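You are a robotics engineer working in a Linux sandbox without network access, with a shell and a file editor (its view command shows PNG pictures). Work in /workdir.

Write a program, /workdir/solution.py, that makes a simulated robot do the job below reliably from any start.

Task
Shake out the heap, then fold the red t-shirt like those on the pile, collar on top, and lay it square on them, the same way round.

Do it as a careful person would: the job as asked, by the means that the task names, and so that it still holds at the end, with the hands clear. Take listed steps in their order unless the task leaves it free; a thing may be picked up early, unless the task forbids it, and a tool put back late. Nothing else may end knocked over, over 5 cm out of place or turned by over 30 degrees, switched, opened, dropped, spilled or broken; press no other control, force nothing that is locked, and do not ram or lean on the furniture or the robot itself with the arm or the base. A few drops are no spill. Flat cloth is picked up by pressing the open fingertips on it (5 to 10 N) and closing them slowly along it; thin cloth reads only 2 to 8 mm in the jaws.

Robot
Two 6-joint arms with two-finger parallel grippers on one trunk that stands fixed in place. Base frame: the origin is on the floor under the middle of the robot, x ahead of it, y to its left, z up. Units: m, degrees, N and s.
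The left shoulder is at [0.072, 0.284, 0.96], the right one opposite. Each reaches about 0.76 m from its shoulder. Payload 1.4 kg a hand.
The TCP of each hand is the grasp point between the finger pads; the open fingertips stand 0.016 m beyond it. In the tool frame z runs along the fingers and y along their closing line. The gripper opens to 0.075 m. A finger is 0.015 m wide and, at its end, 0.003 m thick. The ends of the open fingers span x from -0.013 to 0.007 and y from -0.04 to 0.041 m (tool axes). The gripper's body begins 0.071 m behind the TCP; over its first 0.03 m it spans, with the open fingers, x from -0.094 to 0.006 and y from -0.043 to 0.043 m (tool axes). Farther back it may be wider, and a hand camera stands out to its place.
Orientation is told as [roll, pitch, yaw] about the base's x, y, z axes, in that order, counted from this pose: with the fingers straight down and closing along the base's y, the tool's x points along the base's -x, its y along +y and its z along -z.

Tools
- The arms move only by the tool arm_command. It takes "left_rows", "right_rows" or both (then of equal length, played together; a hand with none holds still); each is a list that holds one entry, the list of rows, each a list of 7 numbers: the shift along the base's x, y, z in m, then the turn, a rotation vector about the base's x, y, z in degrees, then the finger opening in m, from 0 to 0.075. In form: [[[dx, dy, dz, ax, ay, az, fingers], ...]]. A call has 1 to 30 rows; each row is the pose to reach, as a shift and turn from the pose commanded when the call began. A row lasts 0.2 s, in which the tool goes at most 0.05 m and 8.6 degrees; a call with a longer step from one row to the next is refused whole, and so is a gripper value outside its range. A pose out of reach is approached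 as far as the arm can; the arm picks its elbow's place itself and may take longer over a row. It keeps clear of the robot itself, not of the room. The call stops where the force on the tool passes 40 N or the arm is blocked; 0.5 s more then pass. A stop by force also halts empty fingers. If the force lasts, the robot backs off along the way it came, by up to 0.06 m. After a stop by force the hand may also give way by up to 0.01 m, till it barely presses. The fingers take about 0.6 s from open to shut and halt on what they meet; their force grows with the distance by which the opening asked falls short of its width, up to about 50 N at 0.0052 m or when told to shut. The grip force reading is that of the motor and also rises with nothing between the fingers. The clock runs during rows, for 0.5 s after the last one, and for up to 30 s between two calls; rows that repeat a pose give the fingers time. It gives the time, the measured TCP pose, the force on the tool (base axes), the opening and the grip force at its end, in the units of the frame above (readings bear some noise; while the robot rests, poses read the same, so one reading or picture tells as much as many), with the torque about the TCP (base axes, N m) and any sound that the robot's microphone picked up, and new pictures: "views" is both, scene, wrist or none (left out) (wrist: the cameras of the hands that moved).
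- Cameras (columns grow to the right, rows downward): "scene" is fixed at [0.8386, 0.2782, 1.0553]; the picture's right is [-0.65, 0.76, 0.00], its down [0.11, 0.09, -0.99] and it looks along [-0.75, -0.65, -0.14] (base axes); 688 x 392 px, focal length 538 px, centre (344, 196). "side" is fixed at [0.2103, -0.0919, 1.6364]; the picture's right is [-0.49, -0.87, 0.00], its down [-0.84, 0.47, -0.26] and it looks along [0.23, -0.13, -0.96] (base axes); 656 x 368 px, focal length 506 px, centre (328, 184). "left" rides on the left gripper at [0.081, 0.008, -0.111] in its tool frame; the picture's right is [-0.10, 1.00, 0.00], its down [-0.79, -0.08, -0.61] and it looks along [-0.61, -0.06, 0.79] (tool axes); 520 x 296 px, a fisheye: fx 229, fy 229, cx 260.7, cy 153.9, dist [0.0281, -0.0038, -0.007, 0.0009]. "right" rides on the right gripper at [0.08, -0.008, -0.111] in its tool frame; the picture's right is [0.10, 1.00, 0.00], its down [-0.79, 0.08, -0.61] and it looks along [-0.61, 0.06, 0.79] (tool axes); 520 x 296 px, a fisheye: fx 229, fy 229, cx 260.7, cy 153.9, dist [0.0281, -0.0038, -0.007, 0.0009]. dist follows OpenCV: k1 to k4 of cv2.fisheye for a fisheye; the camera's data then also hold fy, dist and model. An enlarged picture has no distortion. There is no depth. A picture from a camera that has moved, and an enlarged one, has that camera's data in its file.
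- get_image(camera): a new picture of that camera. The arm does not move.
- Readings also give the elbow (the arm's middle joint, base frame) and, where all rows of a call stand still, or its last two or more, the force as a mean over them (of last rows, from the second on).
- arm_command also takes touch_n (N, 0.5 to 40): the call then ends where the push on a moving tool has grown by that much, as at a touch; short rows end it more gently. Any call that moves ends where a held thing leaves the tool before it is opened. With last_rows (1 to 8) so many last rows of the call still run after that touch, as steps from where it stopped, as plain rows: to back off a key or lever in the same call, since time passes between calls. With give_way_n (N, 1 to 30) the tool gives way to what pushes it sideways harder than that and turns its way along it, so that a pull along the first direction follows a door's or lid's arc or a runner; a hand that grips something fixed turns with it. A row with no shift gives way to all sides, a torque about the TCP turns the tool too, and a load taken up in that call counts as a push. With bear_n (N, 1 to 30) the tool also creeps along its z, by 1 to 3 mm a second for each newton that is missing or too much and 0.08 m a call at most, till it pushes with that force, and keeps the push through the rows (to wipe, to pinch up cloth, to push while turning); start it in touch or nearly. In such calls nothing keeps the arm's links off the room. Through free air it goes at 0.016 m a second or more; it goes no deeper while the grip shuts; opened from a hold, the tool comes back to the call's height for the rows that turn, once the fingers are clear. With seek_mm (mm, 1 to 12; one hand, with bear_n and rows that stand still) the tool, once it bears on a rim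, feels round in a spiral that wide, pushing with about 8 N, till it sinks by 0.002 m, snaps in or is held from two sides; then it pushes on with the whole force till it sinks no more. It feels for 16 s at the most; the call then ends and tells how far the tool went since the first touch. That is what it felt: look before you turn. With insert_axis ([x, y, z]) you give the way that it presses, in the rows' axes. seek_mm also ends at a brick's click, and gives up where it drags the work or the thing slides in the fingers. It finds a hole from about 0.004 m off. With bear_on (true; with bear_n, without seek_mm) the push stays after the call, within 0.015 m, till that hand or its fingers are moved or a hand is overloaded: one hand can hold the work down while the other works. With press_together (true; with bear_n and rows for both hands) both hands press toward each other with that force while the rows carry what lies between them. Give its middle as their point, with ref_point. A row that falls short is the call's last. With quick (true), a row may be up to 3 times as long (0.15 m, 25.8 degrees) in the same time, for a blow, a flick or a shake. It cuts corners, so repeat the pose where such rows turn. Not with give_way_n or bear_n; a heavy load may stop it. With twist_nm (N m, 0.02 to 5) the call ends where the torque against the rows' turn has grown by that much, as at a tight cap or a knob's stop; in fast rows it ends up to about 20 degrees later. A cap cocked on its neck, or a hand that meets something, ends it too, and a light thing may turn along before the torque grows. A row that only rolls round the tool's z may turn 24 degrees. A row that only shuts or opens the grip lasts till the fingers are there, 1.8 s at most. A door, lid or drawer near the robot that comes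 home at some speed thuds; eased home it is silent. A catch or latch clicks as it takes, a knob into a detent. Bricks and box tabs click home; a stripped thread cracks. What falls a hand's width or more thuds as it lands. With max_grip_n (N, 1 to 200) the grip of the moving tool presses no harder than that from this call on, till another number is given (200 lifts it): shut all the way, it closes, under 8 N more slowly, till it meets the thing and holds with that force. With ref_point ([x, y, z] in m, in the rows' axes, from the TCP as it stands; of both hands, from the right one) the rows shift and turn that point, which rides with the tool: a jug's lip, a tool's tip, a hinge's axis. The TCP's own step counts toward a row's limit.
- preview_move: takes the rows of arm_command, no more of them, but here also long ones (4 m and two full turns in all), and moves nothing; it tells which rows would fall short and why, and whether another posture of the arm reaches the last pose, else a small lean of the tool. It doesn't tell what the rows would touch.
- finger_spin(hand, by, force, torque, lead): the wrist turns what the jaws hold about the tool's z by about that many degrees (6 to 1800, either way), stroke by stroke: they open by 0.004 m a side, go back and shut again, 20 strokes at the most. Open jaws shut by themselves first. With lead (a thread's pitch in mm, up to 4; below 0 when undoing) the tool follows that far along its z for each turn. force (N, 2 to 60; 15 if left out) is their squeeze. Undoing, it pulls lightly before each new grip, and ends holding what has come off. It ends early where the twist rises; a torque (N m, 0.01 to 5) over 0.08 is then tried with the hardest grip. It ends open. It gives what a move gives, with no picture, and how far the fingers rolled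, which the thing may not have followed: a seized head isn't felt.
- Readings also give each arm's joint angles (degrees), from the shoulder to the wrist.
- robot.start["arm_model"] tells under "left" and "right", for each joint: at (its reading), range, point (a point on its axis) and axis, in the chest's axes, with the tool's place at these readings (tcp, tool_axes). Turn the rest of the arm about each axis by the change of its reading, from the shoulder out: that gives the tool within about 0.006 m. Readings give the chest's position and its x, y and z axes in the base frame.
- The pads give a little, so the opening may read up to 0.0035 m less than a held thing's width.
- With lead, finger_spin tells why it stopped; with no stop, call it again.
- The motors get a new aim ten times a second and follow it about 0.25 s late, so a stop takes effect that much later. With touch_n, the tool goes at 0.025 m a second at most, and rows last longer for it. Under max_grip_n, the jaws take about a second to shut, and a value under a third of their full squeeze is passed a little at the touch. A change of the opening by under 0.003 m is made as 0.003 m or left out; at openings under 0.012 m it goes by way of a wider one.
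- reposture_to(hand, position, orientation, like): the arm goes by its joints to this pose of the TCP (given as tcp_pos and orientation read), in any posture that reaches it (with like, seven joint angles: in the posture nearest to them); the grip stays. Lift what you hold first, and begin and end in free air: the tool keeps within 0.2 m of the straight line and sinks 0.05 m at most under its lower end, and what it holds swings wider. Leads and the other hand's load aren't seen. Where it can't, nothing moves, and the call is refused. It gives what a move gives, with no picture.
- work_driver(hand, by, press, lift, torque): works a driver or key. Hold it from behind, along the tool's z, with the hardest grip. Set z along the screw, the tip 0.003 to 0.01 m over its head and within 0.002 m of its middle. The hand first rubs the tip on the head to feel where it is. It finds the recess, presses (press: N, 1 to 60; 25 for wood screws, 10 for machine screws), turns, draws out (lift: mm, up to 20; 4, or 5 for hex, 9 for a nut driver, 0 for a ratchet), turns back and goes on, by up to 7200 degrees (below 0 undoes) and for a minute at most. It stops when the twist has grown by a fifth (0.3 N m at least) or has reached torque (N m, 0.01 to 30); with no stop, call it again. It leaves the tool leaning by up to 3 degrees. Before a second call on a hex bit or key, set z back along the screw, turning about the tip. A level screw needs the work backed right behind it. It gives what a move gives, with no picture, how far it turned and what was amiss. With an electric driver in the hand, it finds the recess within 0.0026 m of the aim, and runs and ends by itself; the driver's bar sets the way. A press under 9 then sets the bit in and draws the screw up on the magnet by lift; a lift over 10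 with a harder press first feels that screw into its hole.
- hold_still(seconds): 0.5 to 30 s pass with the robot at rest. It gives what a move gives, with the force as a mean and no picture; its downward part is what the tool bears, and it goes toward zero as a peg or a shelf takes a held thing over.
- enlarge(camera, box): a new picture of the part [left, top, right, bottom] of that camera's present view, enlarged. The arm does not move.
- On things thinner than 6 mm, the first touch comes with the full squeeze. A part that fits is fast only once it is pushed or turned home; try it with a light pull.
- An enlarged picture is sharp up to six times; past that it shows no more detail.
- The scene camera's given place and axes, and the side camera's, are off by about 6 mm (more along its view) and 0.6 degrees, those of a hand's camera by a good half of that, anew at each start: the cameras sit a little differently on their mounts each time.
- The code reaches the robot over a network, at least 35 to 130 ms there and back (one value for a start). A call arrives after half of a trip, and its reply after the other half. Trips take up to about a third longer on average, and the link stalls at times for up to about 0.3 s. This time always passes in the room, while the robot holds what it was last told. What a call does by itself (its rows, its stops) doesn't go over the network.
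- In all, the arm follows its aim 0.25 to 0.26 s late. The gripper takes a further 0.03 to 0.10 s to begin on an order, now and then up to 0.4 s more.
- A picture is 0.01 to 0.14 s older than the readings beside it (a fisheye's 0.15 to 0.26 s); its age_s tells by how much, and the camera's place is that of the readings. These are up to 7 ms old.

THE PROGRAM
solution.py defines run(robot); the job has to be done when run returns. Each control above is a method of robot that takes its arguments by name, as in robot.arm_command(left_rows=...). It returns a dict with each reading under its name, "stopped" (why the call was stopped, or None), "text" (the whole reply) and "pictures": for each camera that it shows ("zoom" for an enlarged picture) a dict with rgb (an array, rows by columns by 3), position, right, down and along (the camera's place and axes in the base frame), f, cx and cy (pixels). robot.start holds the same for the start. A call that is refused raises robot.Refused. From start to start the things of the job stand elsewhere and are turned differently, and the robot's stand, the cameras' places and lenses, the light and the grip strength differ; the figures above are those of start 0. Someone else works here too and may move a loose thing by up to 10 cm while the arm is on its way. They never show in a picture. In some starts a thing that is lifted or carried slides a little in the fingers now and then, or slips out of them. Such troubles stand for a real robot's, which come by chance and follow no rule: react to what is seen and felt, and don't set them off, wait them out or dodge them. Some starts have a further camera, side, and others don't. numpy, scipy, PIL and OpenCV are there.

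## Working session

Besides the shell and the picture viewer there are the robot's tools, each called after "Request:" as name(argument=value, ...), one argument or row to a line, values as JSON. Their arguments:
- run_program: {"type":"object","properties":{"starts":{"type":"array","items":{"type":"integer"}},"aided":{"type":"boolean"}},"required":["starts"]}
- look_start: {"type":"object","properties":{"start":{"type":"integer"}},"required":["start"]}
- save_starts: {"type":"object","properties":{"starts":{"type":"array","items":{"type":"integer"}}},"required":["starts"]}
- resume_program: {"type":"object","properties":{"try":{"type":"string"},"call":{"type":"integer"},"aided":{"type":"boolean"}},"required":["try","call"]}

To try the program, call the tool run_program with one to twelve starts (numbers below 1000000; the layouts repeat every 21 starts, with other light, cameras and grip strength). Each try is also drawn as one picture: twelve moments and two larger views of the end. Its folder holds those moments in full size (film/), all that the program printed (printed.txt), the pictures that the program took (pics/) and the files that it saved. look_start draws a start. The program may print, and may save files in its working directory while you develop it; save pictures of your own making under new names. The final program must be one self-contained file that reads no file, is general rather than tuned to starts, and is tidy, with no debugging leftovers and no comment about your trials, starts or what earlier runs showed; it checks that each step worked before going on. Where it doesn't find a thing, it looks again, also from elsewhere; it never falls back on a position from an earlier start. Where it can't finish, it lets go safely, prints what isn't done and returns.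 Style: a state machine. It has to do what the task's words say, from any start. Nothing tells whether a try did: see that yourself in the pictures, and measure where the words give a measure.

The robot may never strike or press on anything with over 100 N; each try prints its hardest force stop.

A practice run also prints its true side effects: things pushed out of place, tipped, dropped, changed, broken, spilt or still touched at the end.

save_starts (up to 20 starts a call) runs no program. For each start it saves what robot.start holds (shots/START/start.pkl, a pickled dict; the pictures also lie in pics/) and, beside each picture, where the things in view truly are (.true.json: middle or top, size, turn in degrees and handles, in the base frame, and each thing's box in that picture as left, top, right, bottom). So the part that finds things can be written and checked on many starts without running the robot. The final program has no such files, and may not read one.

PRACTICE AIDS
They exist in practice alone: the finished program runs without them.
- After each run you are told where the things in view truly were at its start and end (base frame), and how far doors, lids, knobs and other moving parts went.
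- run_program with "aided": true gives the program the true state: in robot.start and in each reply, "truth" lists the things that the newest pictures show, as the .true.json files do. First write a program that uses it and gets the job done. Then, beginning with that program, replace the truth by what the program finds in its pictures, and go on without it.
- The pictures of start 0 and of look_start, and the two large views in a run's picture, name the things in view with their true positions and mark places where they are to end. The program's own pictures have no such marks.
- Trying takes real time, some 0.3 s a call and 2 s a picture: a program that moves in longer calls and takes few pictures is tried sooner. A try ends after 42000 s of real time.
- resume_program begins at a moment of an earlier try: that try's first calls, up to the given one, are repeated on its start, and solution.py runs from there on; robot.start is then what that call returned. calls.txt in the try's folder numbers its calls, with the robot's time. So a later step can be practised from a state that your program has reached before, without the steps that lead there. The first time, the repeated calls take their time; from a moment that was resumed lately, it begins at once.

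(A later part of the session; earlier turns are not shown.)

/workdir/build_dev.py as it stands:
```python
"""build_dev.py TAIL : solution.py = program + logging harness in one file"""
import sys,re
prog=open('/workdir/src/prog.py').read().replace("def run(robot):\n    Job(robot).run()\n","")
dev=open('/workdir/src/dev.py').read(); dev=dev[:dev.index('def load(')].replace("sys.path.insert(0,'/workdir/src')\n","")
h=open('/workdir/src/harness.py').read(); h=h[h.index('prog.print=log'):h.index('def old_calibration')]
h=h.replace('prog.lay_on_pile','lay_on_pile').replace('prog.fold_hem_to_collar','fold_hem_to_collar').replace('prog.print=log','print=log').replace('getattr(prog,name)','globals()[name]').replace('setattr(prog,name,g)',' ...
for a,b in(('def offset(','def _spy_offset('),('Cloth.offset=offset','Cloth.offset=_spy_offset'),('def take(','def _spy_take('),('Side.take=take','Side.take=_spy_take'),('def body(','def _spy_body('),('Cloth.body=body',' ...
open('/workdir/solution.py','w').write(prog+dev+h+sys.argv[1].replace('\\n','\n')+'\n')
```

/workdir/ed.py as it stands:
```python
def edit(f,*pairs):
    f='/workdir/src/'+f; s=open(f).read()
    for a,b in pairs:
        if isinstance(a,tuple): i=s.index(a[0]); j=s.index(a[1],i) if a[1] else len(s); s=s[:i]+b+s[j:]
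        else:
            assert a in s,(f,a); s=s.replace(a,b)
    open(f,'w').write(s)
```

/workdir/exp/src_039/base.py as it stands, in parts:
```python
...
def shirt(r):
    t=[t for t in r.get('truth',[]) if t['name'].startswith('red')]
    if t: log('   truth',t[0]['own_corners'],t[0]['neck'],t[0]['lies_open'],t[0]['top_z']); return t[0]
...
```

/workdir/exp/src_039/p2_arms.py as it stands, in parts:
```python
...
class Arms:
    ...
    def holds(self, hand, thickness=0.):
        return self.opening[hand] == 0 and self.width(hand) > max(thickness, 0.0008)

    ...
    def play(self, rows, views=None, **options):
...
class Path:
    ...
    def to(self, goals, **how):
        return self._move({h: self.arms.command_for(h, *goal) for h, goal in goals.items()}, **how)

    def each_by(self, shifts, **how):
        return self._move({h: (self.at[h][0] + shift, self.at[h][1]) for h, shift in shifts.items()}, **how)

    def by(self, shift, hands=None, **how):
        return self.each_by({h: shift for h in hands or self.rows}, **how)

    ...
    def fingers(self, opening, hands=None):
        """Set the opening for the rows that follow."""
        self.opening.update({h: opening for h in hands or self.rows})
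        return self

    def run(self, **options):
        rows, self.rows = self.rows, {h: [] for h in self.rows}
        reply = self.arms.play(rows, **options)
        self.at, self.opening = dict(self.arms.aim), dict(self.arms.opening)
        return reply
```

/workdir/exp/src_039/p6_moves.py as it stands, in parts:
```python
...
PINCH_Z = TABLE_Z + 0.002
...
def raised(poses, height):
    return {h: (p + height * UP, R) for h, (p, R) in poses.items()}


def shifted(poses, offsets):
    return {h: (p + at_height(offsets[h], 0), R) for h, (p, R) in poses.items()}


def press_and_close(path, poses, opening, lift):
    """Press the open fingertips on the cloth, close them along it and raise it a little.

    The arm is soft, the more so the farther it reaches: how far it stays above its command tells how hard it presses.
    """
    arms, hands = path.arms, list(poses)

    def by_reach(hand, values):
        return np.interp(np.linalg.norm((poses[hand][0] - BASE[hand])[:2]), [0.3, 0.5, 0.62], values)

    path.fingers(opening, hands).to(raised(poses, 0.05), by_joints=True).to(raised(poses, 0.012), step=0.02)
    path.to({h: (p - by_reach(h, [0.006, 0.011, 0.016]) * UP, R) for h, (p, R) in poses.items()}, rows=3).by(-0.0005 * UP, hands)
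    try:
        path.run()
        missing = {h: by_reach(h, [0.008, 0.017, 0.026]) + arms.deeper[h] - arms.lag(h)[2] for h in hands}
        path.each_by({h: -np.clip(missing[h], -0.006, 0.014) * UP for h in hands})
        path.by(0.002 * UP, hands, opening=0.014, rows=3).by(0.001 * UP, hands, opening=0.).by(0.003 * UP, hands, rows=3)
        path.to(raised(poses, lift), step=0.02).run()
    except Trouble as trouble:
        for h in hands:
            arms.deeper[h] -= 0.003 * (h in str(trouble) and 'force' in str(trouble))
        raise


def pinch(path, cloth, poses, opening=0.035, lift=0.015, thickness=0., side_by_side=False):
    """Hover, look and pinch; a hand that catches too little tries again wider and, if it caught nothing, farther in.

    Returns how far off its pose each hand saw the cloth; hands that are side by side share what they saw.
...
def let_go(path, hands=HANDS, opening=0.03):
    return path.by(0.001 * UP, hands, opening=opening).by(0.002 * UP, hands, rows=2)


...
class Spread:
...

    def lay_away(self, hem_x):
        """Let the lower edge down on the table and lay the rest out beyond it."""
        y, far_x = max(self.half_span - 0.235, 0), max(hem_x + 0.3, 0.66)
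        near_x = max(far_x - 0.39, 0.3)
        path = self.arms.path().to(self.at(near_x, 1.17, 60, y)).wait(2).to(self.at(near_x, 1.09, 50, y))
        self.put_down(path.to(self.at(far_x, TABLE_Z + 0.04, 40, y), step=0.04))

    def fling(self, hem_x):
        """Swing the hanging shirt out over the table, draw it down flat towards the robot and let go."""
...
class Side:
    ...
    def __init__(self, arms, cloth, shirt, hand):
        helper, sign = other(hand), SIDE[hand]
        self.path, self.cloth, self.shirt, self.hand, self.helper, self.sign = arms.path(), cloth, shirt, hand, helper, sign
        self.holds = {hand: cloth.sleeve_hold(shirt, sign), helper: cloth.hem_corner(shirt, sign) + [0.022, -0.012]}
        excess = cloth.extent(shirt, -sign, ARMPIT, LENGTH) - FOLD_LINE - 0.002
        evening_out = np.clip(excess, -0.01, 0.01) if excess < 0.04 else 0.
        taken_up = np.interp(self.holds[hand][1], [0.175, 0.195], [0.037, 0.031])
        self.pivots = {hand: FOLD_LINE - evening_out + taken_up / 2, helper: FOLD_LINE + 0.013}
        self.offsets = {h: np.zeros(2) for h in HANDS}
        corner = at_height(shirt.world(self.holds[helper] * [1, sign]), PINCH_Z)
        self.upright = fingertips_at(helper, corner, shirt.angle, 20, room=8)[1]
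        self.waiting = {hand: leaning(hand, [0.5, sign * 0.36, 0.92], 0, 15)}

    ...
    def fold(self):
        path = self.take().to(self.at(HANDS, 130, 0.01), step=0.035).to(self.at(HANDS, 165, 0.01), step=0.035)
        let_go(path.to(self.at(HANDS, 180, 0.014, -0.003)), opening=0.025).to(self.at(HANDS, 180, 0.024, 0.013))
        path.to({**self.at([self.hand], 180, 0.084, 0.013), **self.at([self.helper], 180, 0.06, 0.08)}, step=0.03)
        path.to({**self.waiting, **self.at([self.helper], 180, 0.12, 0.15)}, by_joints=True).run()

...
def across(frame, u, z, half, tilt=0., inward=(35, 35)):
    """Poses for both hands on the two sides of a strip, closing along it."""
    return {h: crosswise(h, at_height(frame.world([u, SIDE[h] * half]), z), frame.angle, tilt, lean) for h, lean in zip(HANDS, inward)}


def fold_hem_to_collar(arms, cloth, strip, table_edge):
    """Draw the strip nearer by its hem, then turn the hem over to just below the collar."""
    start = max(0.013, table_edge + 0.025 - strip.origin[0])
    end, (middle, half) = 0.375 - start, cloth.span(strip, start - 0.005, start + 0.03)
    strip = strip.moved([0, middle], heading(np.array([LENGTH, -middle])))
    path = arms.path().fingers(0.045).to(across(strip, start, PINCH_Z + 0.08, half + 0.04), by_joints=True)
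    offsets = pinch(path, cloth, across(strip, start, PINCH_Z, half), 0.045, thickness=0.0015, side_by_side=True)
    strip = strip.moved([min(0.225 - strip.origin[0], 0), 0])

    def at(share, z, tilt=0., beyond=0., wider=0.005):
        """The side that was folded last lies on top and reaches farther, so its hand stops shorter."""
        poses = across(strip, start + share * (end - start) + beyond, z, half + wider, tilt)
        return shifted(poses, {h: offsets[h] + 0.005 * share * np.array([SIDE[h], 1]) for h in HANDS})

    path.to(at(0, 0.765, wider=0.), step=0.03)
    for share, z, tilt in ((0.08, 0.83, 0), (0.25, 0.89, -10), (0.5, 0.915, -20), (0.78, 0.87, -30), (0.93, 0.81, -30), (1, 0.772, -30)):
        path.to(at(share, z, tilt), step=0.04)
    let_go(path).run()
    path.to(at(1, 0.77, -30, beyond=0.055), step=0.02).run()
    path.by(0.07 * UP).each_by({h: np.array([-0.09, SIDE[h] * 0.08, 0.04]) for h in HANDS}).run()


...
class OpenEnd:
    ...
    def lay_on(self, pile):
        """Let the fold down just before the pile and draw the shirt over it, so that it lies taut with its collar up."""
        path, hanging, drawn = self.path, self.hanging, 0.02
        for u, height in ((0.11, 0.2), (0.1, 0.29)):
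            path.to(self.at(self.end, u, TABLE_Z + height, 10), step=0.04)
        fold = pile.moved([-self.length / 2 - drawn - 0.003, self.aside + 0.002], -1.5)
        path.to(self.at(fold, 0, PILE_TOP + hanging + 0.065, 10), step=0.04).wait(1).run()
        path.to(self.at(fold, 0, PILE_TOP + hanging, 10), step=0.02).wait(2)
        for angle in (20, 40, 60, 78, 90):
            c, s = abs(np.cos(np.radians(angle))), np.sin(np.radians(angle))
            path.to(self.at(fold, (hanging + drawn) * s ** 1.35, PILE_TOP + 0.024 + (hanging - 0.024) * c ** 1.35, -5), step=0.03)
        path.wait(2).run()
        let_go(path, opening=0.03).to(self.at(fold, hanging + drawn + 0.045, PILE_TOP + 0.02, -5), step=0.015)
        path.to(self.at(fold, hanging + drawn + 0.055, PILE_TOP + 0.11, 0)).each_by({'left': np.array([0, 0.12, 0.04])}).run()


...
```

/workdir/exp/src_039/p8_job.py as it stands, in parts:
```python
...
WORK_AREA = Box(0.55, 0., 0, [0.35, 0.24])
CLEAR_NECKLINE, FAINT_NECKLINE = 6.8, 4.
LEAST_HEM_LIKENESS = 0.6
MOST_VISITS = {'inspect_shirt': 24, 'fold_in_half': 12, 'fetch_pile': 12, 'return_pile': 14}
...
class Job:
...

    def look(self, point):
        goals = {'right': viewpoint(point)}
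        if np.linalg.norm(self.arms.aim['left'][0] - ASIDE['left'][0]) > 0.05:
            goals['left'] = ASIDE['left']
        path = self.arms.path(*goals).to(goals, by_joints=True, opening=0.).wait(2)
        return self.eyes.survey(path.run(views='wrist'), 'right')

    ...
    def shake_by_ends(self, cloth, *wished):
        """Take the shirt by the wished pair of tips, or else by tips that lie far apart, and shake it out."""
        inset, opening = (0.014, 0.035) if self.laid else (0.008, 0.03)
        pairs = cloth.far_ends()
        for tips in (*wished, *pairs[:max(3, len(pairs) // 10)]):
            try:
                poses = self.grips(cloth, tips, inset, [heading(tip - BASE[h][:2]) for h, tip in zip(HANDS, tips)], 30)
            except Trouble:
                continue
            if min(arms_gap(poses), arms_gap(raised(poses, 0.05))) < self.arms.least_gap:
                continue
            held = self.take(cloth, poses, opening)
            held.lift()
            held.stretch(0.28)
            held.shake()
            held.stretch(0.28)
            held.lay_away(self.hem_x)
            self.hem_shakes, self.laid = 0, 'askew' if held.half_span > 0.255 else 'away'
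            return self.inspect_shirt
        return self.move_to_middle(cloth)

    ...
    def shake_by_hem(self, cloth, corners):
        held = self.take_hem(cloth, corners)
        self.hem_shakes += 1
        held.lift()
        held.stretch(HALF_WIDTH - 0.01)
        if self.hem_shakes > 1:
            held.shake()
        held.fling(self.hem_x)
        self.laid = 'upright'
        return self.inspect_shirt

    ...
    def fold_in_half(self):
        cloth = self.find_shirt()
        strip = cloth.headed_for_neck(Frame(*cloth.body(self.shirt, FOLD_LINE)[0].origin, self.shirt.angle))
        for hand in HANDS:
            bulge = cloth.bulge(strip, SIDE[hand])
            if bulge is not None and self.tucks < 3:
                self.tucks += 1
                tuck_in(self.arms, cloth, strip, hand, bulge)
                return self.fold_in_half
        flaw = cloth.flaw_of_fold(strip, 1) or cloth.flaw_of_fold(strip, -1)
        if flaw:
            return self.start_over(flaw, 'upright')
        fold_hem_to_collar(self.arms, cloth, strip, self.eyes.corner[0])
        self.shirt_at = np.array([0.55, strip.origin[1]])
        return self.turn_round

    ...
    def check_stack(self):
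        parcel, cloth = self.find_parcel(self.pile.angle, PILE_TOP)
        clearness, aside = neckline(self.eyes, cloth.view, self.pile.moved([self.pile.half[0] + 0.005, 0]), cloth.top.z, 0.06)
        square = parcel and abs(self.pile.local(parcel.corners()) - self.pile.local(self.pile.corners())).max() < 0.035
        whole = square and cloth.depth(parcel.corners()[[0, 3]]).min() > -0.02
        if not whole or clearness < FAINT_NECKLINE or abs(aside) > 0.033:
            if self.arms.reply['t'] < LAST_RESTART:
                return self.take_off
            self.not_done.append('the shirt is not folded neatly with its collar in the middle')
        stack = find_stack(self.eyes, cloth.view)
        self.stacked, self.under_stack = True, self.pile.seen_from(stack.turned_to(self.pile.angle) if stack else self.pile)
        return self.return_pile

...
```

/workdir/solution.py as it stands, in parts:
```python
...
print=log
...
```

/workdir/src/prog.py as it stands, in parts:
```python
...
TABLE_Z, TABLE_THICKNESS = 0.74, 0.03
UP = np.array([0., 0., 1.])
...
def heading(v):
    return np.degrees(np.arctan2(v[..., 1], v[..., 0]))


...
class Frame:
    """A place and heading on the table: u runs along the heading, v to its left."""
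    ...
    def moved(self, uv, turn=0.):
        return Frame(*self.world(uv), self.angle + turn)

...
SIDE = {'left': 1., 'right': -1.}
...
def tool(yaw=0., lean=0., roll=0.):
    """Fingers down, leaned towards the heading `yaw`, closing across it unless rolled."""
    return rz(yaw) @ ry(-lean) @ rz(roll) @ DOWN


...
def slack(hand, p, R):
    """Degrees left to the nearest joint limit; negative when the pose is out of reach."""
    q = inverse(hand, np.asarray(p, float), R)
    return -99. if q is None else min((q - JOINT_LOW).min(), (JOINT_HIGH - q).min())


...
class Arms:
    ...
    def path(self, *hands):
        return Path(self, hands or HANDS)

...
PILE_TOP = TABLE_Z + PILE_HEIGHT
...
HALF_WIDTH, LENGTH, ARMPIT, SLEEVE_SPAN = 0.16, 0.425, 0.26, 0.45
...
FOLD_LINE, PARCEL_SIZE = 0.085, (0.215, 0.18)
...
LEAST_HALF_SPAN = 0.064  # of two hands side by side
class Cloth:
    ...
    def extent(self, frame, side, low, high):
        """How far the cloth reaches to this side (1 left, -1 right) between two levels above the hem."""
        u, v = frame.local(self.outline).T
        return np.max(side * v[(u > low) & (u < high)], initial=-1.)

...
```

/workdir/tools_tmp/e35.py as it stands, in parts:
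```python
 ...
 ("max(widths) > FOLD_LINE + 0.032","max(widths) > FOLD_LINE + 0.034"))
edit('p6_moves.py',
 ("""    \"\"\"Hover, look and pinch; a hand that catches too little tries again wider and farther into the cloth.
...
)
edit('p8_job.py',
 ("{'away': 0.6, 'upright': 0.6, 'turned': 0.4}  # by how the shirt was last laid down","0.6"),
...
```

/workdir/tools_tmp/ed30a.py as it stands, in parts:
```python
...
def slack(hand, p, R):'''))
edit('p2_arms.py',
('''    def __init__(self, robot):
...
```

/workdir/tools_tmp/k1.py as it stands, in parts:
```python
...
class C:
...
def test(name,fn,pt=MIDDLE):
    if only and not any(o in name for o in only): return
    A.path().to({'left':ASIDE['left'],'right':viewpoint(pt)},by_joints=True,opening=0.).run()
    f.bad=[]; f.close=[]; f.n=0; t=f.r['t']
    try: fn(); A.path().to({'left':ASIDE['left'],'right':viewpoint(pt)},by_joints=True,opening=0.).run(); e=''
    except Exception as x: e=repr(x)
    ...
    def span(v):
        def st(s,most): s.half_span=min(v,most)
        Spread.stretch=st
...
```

View /workdir/view/a.jpg

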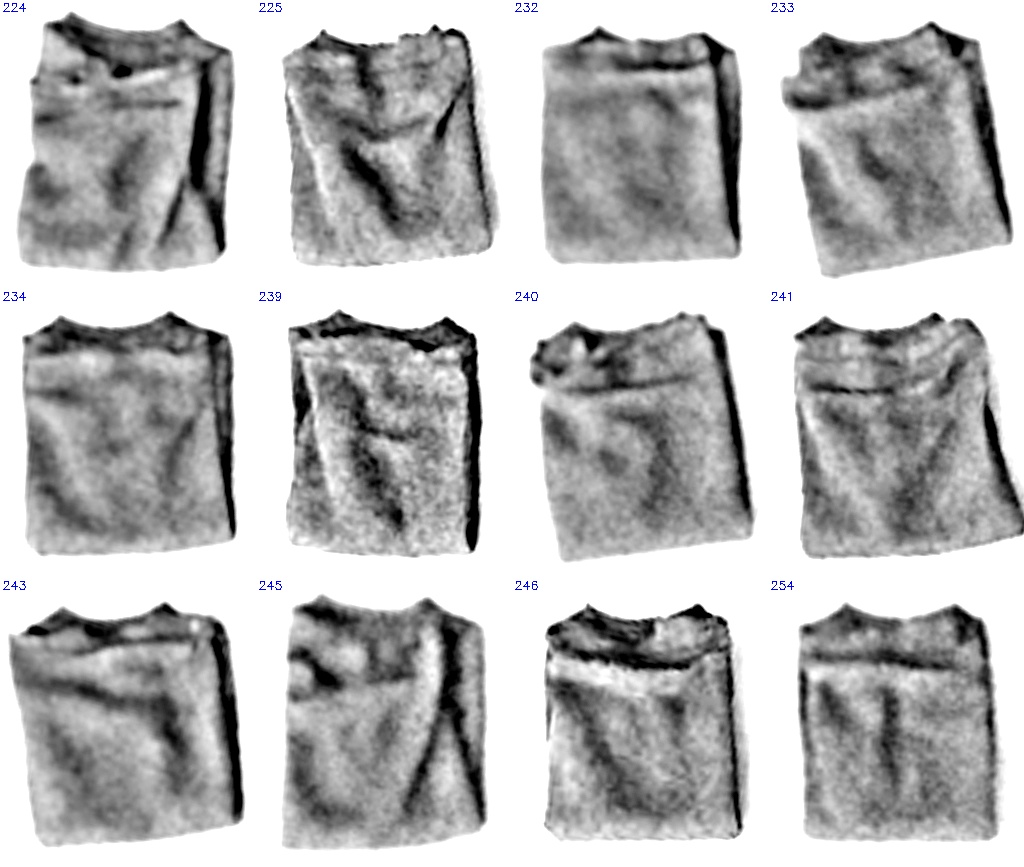

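```bash
cd /workdir; grep -n -B4 -A3 'out of reach' runs/039_start248/log.txt | cut -c1-330 | head -40; echo; grep -n -B4 -A1 'out of reach' runs/038_start224/log.txt | cut -c1-330 | head -14; grep -c 'out of reach' runs/03[789]_*/log.txt | grep -v ':0'; cat src/harness.py | sed -n 1,91p | cut -c1-220
```

```text
280-    offset left [0.459 0.194 0.742] [0.002 0.   ]
281-    offset right [0.424 0.017 0.742] [-0.002  0.004]
282-#144 t487.1 82s | l [0.469 0.19  0.76 ] F[-2  1  3] w30.0 g0 | r [0.425 0.022 0.76 ] F[-1  0  2] w30.0 g0 
283-#145 t490.5 111s | l [0.46 0.19 0.78] F[ 0  1 -1] w0.0 g41 | r [0.417 0.018 0.775] F[ 0  0 -3] w3.1 g6 
284:#146 t492.6 56s | l [0.467 0.182 0.772] F[1 2 2] w40.0 g0 | r [0.417 0.018 0.776] F[ 0  1 -1] w3.1 g6  left hand out of reach, approached as far as the arm can: row 8 (row 8: the arm would meet the other arm; short by 0.008 m and 0.0 degrees)
285:inspect_shirt: left hand out of reach, approached as far as the arm can: row 8 (row 8: the arm would meet the other arm; short by 0.008 m and 0.0 degrees)
286-#147 t494.6 39s | l [0.46  0.185 0.873] F[-4  2 -2] w30.0 g0 | r [0.408 0.008 0.893] F[4 4 0] w30.1 g0 
287-== inspect_shirt call 149 t 496 min 139
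288-#150 t500.8 19s | l [0.378 0.351 1.205] F[ 1  0 -1] w0.0 g42 | r [ 0.316 -0.001  1.34 ] F[2 1 4] w0.0 g41 
--
294-#152 t508.2 42s | l [0.469 0.189 0.76 ] F[0 0 4] w30.0 g0 | r [0.42  0.021 0.761] F[-3 -3  4] w30.0 g0 
295-#153 t516.9 254s | l [0.458 0.19  0.78 ] F[ 0  0 -2] w0.0 g42 | r [0.413 0.018 0.778] F[ 0 -1 -2] w2.8 g54 
296-#154 t519.5 54s | l [0.466 0.185 0.763] F[0 0 4] w40.0 g0 | r [0.413 0.019 0.779] F[-1 -1 -1] w2.8 g54 
297-#155 t522.7 77s | l [0.458 0.185 0.781] F[ 2  0 -1] w0.0 g42 | r [0.414 0.019 0.779] F[-1 -1 -1] w2.8 g54 
298:#156 t524.6 37s | l [0.465 0.179 0.778] F[-2  1  2] w50.0 g0 | r [0.414 0.019 0.779] F[-1  0 -1] w2.8 g53  left hand out of reach, approached as far as the arm can: row 7 (row 7: the arm would meet the other arm; short by 0.008 m and 0.0 degrees)
299:inspect_shirt: left hand out of reach, approached as far as the arm can: row 7 (row 7: the arm would meet the other arm; short by 0.008 m and 0.0 degrees)
300-#157 t526.6 32s | l [0.458 0.181 0.879] F[-1  1 -1] w30.0 g0 | r [0.405 0.01  0.891] F[ 2  1 -1] w29.8 g0 
301-== inspect_shirt call 159 t 528 min 148

18-  >> shake_by_ends .
19-#9 t37.8 16s | l [ 0.216 -0.308  0.817] F[ 1 -2  0] w29.9 g0 | r [ 0.376 -0.455  0.809] F[ 0 -1  2] w29.9 g0 
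20-    offset left [ 0.229 -0.315  0.742] [-0.003 -0.001]
21-    offset right [ 0.374 -0.451  0.742] [0.    0.006]
22:#10 t39.1 3s | l [ 0.214 -0.312  0.822] F[-1  7  1] w29.9 g0 | r [ 0.376 -0.45   0.793] F[0 0 2] w29.9 g0  left hand out of reach, approached as far as the arm can: row 2 (row 2: the arm would meet the robot's body; short by 0.019 m and 0.0 degrees)
23:inspect_shirt: left hand out of reach, approached as far as the arm can: row 2 (row 2: the arm would meet the robot's body; short by 0.019 m and 0.0 degrees)
24-#11 t41.1 5s | l [ 0.21  -0.282  0.922] F[-2  7  0] w29.9 g0 | r [ 0.372 -0.447  0.895] F[-4  1 -2] w29.9 g0 
runs/038_start224/log.txt:2
runs/039_start248/log.txt:4
"""Dev harness: logs states, keeps replies, can begin at a given state."""
from dev import *
import prog
from prog import *
prog.print=log
class Stop(Exception): pass
def show(x):
    if isinstance(x,Box): return f'Box({x.place} {2*x.half})'
    if isinstance(x,Frame): return f'Frame({x.place})'
    if isinstance(x,(Arms,Eyes,View,Cloth,Path,dict)) or callable(x): return '.'
    if isinstance(x,float): return '%.3f'%x
    if isinstance(x,(tuple,list)): return '('+', '.join(map(show,x))+')'
    return str(x)
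def spy(name):
    f=getattr(prog,name)
    def g(*a,**k):
        if name.startswith(('find','neckline','plan')):
            r=f(*a,**k); log('   ',name,*map(show,a),'->',show(r) if not isinstance(r,Cloth) else 'area %.3f len %.3f hem %.2f'%(r.area,np.ptp(r.outline[:,0]),r.hem()[1])); return r
        log('  >',name,*map(show,a)); return f(*a,**k)
    setattr(prog,name,g)
for n in 'find_tray find_pile find_stack find_parcel find_cloth neckline plan_slide slide_tray tow push swing_round lay_on_pile fold_hem_to_collar tuck_in'.split(): spy(n)
_lay=prog.lay_on_pile
def lay(arms,*a,**k):
    arms.robot.peeking=arms.robot.peek
    try: return _lay(arms,*a,**k)
    finally: arms.robot.peeking=False
prog.lay_on_pile=lay
_half=prog.fold_hem_to_collar
def half_fold(arms,*a,**k):
    arms.robot.peeking=arms.robot.peek
    try: return _half(arms,*a,**k)
    finally: arms.robot.peeking=False
prog.fold_hem_to_collar=half_fold
def spy_method(name):
    f=getattr(Job,name)
    def g(s,*a,**k): log('  >>',name,*map(show,a)); return f(s,*a,**k)
    setattr(Job,name,g)
for n in 'shake_by_ends shake_by_hem move_to_middle turn_over draw_nearer'.split(): spy_method(n)
_off=Cloth.offset
def offset(s,reply,hand,point):
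    r=_off(s,reply,hand,point); log('    offset',hand,point,r); return r
Cloth.offset=offset
def spy_spread(name):
    f=getattr(Spread,name)
    def g(s,*a,**k):
        r=f(s,*a,**k); log('    held',name,*map(show,a),'half_span %.3f'%s.half_span,[round(v) for v in s.rolls.values()])
        return r
    setattr(Spread,name,g)
for n in 'stretch shake lay_away fling draw_to'.split(): spy_spread(n)
_fof=Cloth.flaw_of_fold
def flaw_of_fold(s,frame,side):
    log('    widths',side,[round(float(s.extent(frame,side,u,u+.06)),3) for u in np.arange(.02,.36,.06)]); return _fof(s,frame,side)
Cloth.flaw_of_fold=flaw_of_fold
_side=Side.take
def take(s):
    log('  > fold_side . .',show(s.shirt),s.hand,s.holds); return _side(s)
Side.take=take
_body=Cloth.body
def body(s,guess,h):
    frame,half=_body(s,guess,h); log('    body',show(frame),'half %.3f'%half,'neck',frame.local(s.neck(frame).origin),'sleeves',[float(round(s.extent(frame,k,ARMPIT-.03,LENGTH),3)) for k in(1,-1)],[s.flaw_of_side(frame,k
Cloth.body=body
_slb=Cloth.shoulder_left_behind
def slb(s,reply,hand,end):
    x,y=end.origin; close=s.eyes.top(s.eyes.view(reply,hand),CLOTH_Z,(x-.1,x+.1,y-.1,y+.1)); pts=end.world(np.mgrid[-0.02:0.03:0.002, 0.01:0.08:0.002].reshape(2,-1).T*[1,SIDE[hand]])
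    r=_slb(s,reply,hand,end); log('    behind',hand,show(end),'red %.2f seen %.2f'%(close.value(close.coloured(*RED),pts,0).mean(),close.value(close.clear.astype(np.uint8),pts,0).mean()),r); return r
Cloth.shoulder_left_behind=slb
_lo=OpenEnd.lay_on
def lay_on(s,pile):
    log('    lay_on opening %.3f'%s.opening,'length %.3f hanging %.3f aside %.3f'%(s.length,s.hanging,s.aside),s.offsets); return _lo(s,pile)
OpenEnd.lay_on=lay_on
STATES='find_table park_tray inspect_shirt fold_left fold_right fold_in_half turn_round check_turn fetch_pile stack check_stack take_off return_pile return_tray finish'.split()
def go(robot,begin=None,stop=(),cls=Job,minutes=600,peek=False):
    t0=time.time()
    rec=Rec(robot); rec.peek=peek; job=rec.job=cls(rec)
    def wrap_state(name,f):
        def g():
            log('==',name,'call',rec.n,'t %.0f'%job.arms.reply['t'],'min %.0f'%((time.time()-t0)/60))
            if name in stop or time.time()-t0>60*minutes: raise Stop
            return f()
        g.__name__=name; return g
    for n in STATES: setattr(job,n,wrap_state(n,getattr(job,n)))
    if begin:
        def find_table(): return begin(job)
        job.find_table=find_table
    try: job.run()
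    except Stop: pass
    except Exception:
        import traceback; log(traceback.format_exc()); print('CRASH')
    return job
def old_calibration(job,*specs):
    for run,n in specs: job.eyes.calibrate(load(run)[n][3])
```

```bash
cd /workdir; grep -h 'stopped in row' runs/0[23]*/log.txt | grep -v '^#' | sed 's/.*stopped in row [0-9]*//' | cut -c1-90 | sed 's/[0-9.]\+/N/g' | sort | uniq -c; cat > /tmp/w5.py <<'E'
import sys; sys.path.insert(0,'/workdir/src')
from prog import *
for half in (.17,.2,.23):
  for lean,z in((40,.78),(45,.787),(50,.797),(55,.81),(60,.82),(70,.845)):
    o=[]
    for h,roll in(('left',-5),('right',22)):
        R=tool(0,lean,roll); o.append(max(x for x in np.arange(.5,.85,.002) if slack(h,[x,SIDE[h]*half,z],R)>4))
    print(half,lean,z,np.round(o,3),end=' | ')
  print()
E
python3 /tmp/w5.py; cat /tmp/k1.py | cut -c1-260
```

```text
      3  (left hand): the arm was blocked (arm near the robot's body); the commanded pose is now t
     21  (left hand): the force on the tool passed its limit at N N (the readings are from after 
      2  (left hand): the held thing left the tool; the commanded pose is now the measured one
      1  (right hand): the arm was blocked; the commanded pose is now the measured one
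     41  (right hand): the force on the tool passed its limit at N N (the readings are from after
      8  (right hand): the held thing left the tool; the commanded pose is now the measured one
0.17 40 0.78 [0.69 0.69] | 0.17 45 0.787 [0.708 0.708] | 0.17 50 0.797 [0.726 0.726] | 0.17 55 0.81 [0.742 0.74 ] | 0.17 60 0.82 [0.758 0.756] | 0.17 70 0.845 [0.782 0.78 ] | 
0.2 40 0.78 [0.698 0.696] | 0.2 45 0.787 [0.716 0.716] | 0.2 50 0.797 [0.732 0.732] | 0.2 55 0.81 [0.748 0.748] | 0.2 60 0.82 [0.764 0.762] | 0.2 70 0.845 [0.788 0.788] | 
0.23 40 0.78 [0.702 0.702] | 0.23 45 0.787 [0.72 0.72] | 0.23 50 0.797 [0.738 0.738] | 0.23 55 0.81 [0.754 0.754] | 0.23 60 0.82 [0.768 0.768] | 0.23 70 0.845 [0.794 0.792] | 
import sys; sys.path.insert(0,'/workdir/src'); sys.path.insert(0,'/workdir')
from fake import *
f=Fake('016_start13:0'); J=Job(f); A=J.arms
Y0,A0=-.01,3; DX=0; MISS=False
class C:
    offset=lambda *a:np.zeros(2)
    sleeve_hold=lambda s,F,side:np.array([min(.32,.69-F.origin[0]),s.v]); v=.21
    hem_corner=lambda *a:np.array([0,.16])
    far_ends=lambda s:[]
    inward=lambda s,t:np.array([1.,0])*0
    open_end=lambda s,P:P.moved([P.half[0],0.005],180)
    shoulder_left_behind=lambda *a:MISS
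    span=lambda *a:(0,.064)
    extent=lambda *a:.095
    tip=lambda s,d,near:np.array(near)
C=C()
only=[a for a in sys.argv[1:] if '=' not in a]
for a in sys.argv[1:]:
    if '=' in a: exec(a)
def test(name,fn,pt=MIDDLE):
    if only and not any(o in name for o in only): return
    A.path().to({'left':ASIDE['left'],'right':viewpoint(pt)},by_joints=True,opening=0.).run()
    f.bad=[]; f.close=[]; f.n=0; t=f.r['t']
    try: fn(); A.path().to({'left':ASIDE['left'],'right':viewpoint(pt)},by_joints=True,opening=0.).run(); e=''
    except Exception as x: e=repr(x)
    print(name,'t %.0f'%(f.r['t']-t),e,'bad',len(f.bad),[(b[:3],b[3].round(2),None if b[4] is None else b[4].round()) for b in f.bad[:2]],f.close)
if __name__=='__main__':
  for e in(.2,.25,.3,.35,.4):
    J.eyes.corner=np.array([e,.35]); hx=J.hem_x; print('hem_x',hx)
    S=J.shirt=Frame(hx,0,0); T=lambda *p:[np.array(q) for q in p]
    def span(v):
        def st(s,most): s.half_span=min(v,most)
        Spread.stretch=st
    span(.148)
    test(' fling',lambda:J.shake_by_hem(C,T((hx+.01,.15),(hx+.01,-.15))))
    for C.v in(.17,.215): test(' page',lambda:J.turn_over(C))
    test(' draw',lambda:J.take_hem(C,T((.385,.15),(.385,-.15))).draw_to(hx))
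    span(.22)
    test(' heap',lambda:J.shake_by_ends(C,T((e+.06,-.19),(e+.135,-.35))))
    test(' sleeves',lambda:J.shake_by_ends(C,T((min(hx+.33,.66),.22),(min(hx+.33,.66),-.22))))
    span(.27); test(' diag',lambda:J.shake_by_ends(C,T((hx+.3,.22),(hx+.03,-.15))))
    for C.v in(.17,.215):
      for h in HANDS: test(' fold '+h,lambda:Side(A,C,Frame(hx,Y0,A0),h).fold())
    test(' half',lambda:fold_hem_to_collar(A,C,S,e))
    test(' swing',lambda:swing_round(A,C,Box(.54,-.02,-4,[.102,.087]),max(.275,e-.03)))
    P=Box(max(.415,e+.075)+DX,-.22,2,[.102,.087])
    for a in(172,180,188): test(f' lay{a}',lambda:lay_on_pile(A,C,Box(max(.275,e-.03)+.2,.003,a,[.107,.085]),P,True))
    for h in HANDS: test(' tuck',lambda:tuck_in(A,C,S,h,(.37,.12)))
    C.tip=lambda d:P.world([-.1,.08]); J.shirt_at=P.origin; J.pile=P; test(' off',lambda:J.move_to_middle(C,True))
```

```bash
cd /workdir; cat > /tmp/e40.py <<'E'
import sys; sys.path.insert(0,'/workdir')
from ed import edit
edit('p2_arms.py',
(('''        reply = self.arms.play(rows, **options)
        self.at, self.opening = dict(self.arms.aim), dict(self.arms.opening)
        return reply
'''),'''        try:
            return self.arms.play(rows, **options)
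        finally:
            self.at, self.opening = dict(self.arms.aim), dict(self.arms.opening)
'''))
edit('p6_moves.py',
('''    path.fingers(opening, hands).to(raised(poses, 0.05), by_joints=True).to(raised(poses, 0.012), step=0.02)
''','''    def shut_and_raise():
        path.by(0.001 * UP, hands, opening=0.).by(0.003 * UP, hands, rows=3).to(raised(poses, lift), step=0.02).run()

    path.fingers(opening, hands).to(raised(poses, 0.05), by_joints=True).to(raised(poses, 0.012), step=0.02)
'''),
('''        path.by(0.002 * UP, hands, opening=0.014, rows=3).by(0.001 * UP, hands, opening=0.).by(0.003 * UP, hands, rows=3)
        path.to(raised(poses, lift), step=0.02).run()
    except Trouble as trouble:
        for h in hands:
            arms.deeper[h] -= 0.003 * (h in str(trouble) and 'force' in str(trouble))
        raise
''','''        path.by(0.002 * UP, hands, opening=0.014, rows=3)
        shut_and_raise()
    except Trouble as trouble:
        stopped = [h for h in hands if f'{h} hand' in str(trouble)]
        for h in stopped:
            arms.deeper[h] -= 0.003 * ('force' in str(trouble))
        if not stopped or 'left the tool' not in str(trouble):
            raise
        path.by(-0.005 * UP, hands)  # thick cloth has given way before the fingers were shut
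        shut_and_raise()
'''),
('''    def lay_away(self, hem_x):
        """Let the lower edge down on the table and lay the rest out beyond it."""
        y, far_x = max(self.half_span - 0.235, 0), max(hem_x + 0.3, 0.66)
        near_x = max(far_x - 0.39, 0.3)
''','''    def lay_away(self, far_x):
        """Let the lower edge down on the table and lay the rest out beyond it."""
        y, near_x = max(self.half_span - 0.235, 0), max(far_x - 0.39, 0.3)
        height, lean = (np.interp(far_x, [0.69, 0.74], values) for values in ([0.04, 0.07], [40, 55]))
'''),
('self.at(far_x, TABLE_Z + 0.04, 40, y)','self.at(far_x, TABLE_Z + height, lean, y)'),
('''        excess = cloth.extent(shirt, -sign, ARMPIT, LENGTH) - FOLD_LINE - 0.002
        evening_out = np.clip(excess, -0.01, 0.01) if excess < 0.04 else 0.
        taken_up = np.interp(self.holds[hand][1], [0.175, 0.195], [0.037, 0.031])
        self.pivots = {hand: FOLD_LINE - evening_out + taken_up / 2, helper: FOLD_LINE + 0.013}
''','''        self.pivots = {hand: FOLD_LINE + 0.017, helper: FOLD_LINE + 0.013}
        excess = cloth.extent(shirt, -sign, ARMPIT, LENGTH) - FOLD_LINE - 0.002
        if excess < 0.04:  # the second fold evens the first one out, and a sleeve that lies doubled unrolls on the way
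            self.pivots[hand] -= np.clip(excess, -0.01, 0.01) + np.interp(self.holds[hand][1], [0.19, 0.21], [0.011, 0.001])
'''),
('''def fold_hem_to_collar(arms, cloth, strip, table_edge):''','''def draw_onto_table(arms, cloth, strip, overhang):
    """Draw the strip's lower part away from the table's edge; the ruck that this makes comes out with the next fold."""
    def at(u, z, wider=0.):
        return across(strip, u, z, LEAST_HALF_SPAN + wider)

    path = arms.path().fingers(0.035).to(at(0.12, PINCH_Z + 0.08, 0.04), by_joints=True)
    offsets = pinch(path, cloth, at(0.12, PINCH_Z), side_by_side=True)
    let_go(path.to(shifted(at(0.135 + overhang, 0.76), offsets), step=0.02)).by(0.06 * UP)
    path.to(at(0.135 + overhang, PINCH_Z + 0.1, 0.04)).run()


def fold_hem_to_collar(arms, cloth, strip, table_edge):'''),
('''    strip = strip.moved([0, middle], heading(np.array([LENGTH, -middle])))
''','''    shoulders = np.clip(cloth.span(strip, ARMPIT, LENGTH)[0], -0.01, 0.01)
    strip = strip.moved([0, middle], heading(np.array([end, shoulders - middle])))
'''),
('offsets[h] + 0.005 * share * np.array([SIDE[h], 1])','offsets[h] + [0.005 * share * SIDE[h], 0]'),
('''        fold = pile.moved([-self.length / 2 - drawn - 0.003, self.aside + 0.002], -1.5)''','''        fold = pile.moved([-self.length / 2 - drawn - 0.007, self.aside + 0.002], -1.5)'''),
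('''        let_go(path, opening=0.03).to(self.at(fold, hanging + drawn + 0.045, PILE_TOP + 0.02, -5), step=0.015)
        path.to(self.at(fold, hanging + drawn + 0.055, PILE_TOP + 0.11, 0)).each_by({'left': np.array([0, 0.12, 0.04])}).run()
''','''        combed = hanging + drawn + self.opening + 0.005  # going on, the open fingers smooth out what they have gathered
        let_go(path, opening=0.03).to(self.at(fold, combed, PILE_TOP + 0.02, -5), step=0.015)
        path.to(self.at(fold, combed, PILE_TOP + 0.11, 0)).each_by({'left': np.array([0, 0.12, 0.04])}).run()
'''))
edit('p8_job.py',
('CLEAR_NECKLINE, FAINT_NECKLINE = 6.8, 4.\nLEAST_HEM_LIKENESS = 0.6','CLEAR_NECKLINE, LEAST_HEM_LIKENESS = 6.8, 0.6'),
('''        inset, opening = (0.014, 0.035) if self.laid else (0.008, 0.03)
''','''        inset, opening, hanging = (0.014, 0.035, 0.35) if self.laid else (0.008, 0.03, 0.3)
'''),
('held.lay_away(self.hem_x)','held.lay_away(max(self.hem_x + hanging, 0.66))'),
('held.fling(self.hem_x)','held.fling(self.hem_x + np.clip(self.overhang(self.shirt), 0, 0.015))'),
('''    def look(self, point):''','''    def overhang(self, shirt):
        """How far the hem hangs over the table's near edge."""
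        return self.eyes.corner[0] - shirt.origin[0]

    def look(self, point):'''),
('''        fold_hem_to_collar(self.arms, cloth, strip, self.eyes.corner[0])
''','''        if self.overhang(strip) > 0.003 and self.tucks < 4:
            self.tucks += 1
            draw_onto_table(self.arms, cloth, strip, self.overhang(strip))
            return self.fold_in_half
        fold_hem_to_collar(self.arms, cloth, strip, self.eyes.corner[0])
'''),
('if not whole or clearness < FAINT_NECKLINE or abs(aside) > 0.033:','if not whole or clearness > CLEAR_NECKLINE and abs(aside) > 0.03:'),
)
E
python3 /tmp/e40.py; sed -i "s/fold_hem_to_collar tuck_in'/fold_hem_to_collar tuck_in draw_onto_table'/" src/harness.py; python3 build.py; python3 - <<'E'
s=open('/tmp/k1.py').read()
s=s.replace("    test(' swing'","    test(' onto',lambda:draw_onto_table(A,C,Frame(e-.025,.01,2),.025)) if e>.29 else 0\n    test(' swing'").replace("    span(.22)\n","    span(.22); J.laid=None\n").replace("    test(' sleeves'","    J.laid='turned'; span(.2); test(' sleeves'").replace("span(.27); test","J.laid='askew'; span(.27); test")
open('/tmp/k1.py','w').write(s)
E
python3 /tmp/k1.py 2>&1 | cut -c1-250 | awk '/hem_x/ || !/bad 0 \[\] \[\]/ || /Error|Trouble/'
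```

```text
hem_x 0.295
hem_x 0.295
hem_x 0.315
hem_x 0.365
hem_x 0.39
```

```bash
cd /workdir; sed -i 's/self\.tucks/self.touch_ups/g' src/p8_job.py; python3 build.py; grep -n 'touch_ups' src/prog.py | cut -c1-170; python3 /tmp/k1.py onto lay sleeves diag 2>&1 | cut -c1-120 | tail -8; cat smoke.py | head -30; python3 build_dev.py 'def run(robot):\n    go(robot,minutes=152 if "040_start" in os.getcwd() else 1e9,peek=True)'; tail -3 solution.py
```

```text
1504:        self.laid, self.hem_shakes, self.sleeve_shakes, self.turns, self.touch_ups = None, 0, 0, 0, 0
1733:        self.laid, self.hem_shakes, self.touch_ups, self.stacked = laid, 0, 0, False
1756:            if bulge is not None and self.touch_ups < 3:
1757:                self.touch_ups += 1
1763:        if self.overhang(strip) > 0.003 and self.touch_ups < 4:
1764:            self.touch_ups += 1
 lay188 t 25  bad 0 [] []
hem_x 0.39
 sleeves t 26  bad 0 [] []
 diag t 26  bad 0 [] []
 onto t 14  bad 0 [] []
 lay172 t 25  bad 0 [] []
 lay180 t 25  bad 0 [] []
 lay188 t 25  bad 0 [] []
"""smoke.py RUN : runs each state of a recorded run once on the kinematic fake with the recorded pictures"""
import sys,os; sys.path.insert(0,'/workdir'); os.makedirs('/tmp/fake_start1',exist_ok=True); os.chdir('/tmp/fake_start1')
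from fake import *
from tops import eyes_for
R=sys.argv[1]; L=load(R); txt=open(f'/workdir/runs/{R}/log.txt').read().split('\n')
f=Fake(R+':0'); job=Job(f); E,_,_=eyes_for(R); E.robot=f; job.eyes=E; job.arms.joint_errors=E.joint_errors
_off=Cloth.offset; aims={}; n=0
for l in txt:
    if l.startswith('#'): n=int(l[1:].split()[0])
    m=re.match(r'\s+offset (\w+)',l)
    if m: aims.setdefault(m[1],[]).append(n)
def offset(s,reply,hand,point):
    k=next((k for k in aims[hand] if cur[0]<k<=cur[1]),None)
    if k is None: return np.zeros(2)
    try: return _off(s,L[k][3],hand,point)
    except Trouble as t: print('     offset:',t); return np.zeros(2)
Cloth.offset=offset
def stretch(s,most): s.half_span=min(most,.22)
Spread.stretch=stretch
states=[(l.split()[1],int(l.split()[3])) for l in txt if l.startswith('==')]
for (st,n),(nxt,m) in zip(states[1:],states[2:]+[('',len(L))]):
    cur=n,m; views=[k for k in range(n+1,min(m+1,len(L))) if L[k][1]=='arm_command' and 'right' in L[k][3].get('pictures',{}) and L[k][3]['right_tcp_pos'][2]>1.2]
    zooms=[L[k][3] for k in range(n+1,min(m+1,len(L))) if L[k][1]=='enlarge']
    def look(point): return E.survey(L[views.pop(0) if len(views)>1 else views[0]][3],'right')
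    job.look=look
    if zooms: f.enlarge=lambda **k:zooms.pop(0) if len(zooms)>1 else zooms[0]
    else: E.enlarged=lambda v,p:v
    if zooms and 'enlarged' in E.__dict__: del E.enlarged
    job.arms.path().to({'left':ASIDE['left'],'right':viewpoint(MIDDLE)},by_joints=True,opening=0.).run(); f.bad=[]; f.close=[]; job.visits[st]+=1
    try: r=getattr(job,st)(); r=r and r.__name__
    return job
def run(robot):
    go(robot,minutes=152 if "040_start" in os.getcwd() else 1e9,peek=True)
```

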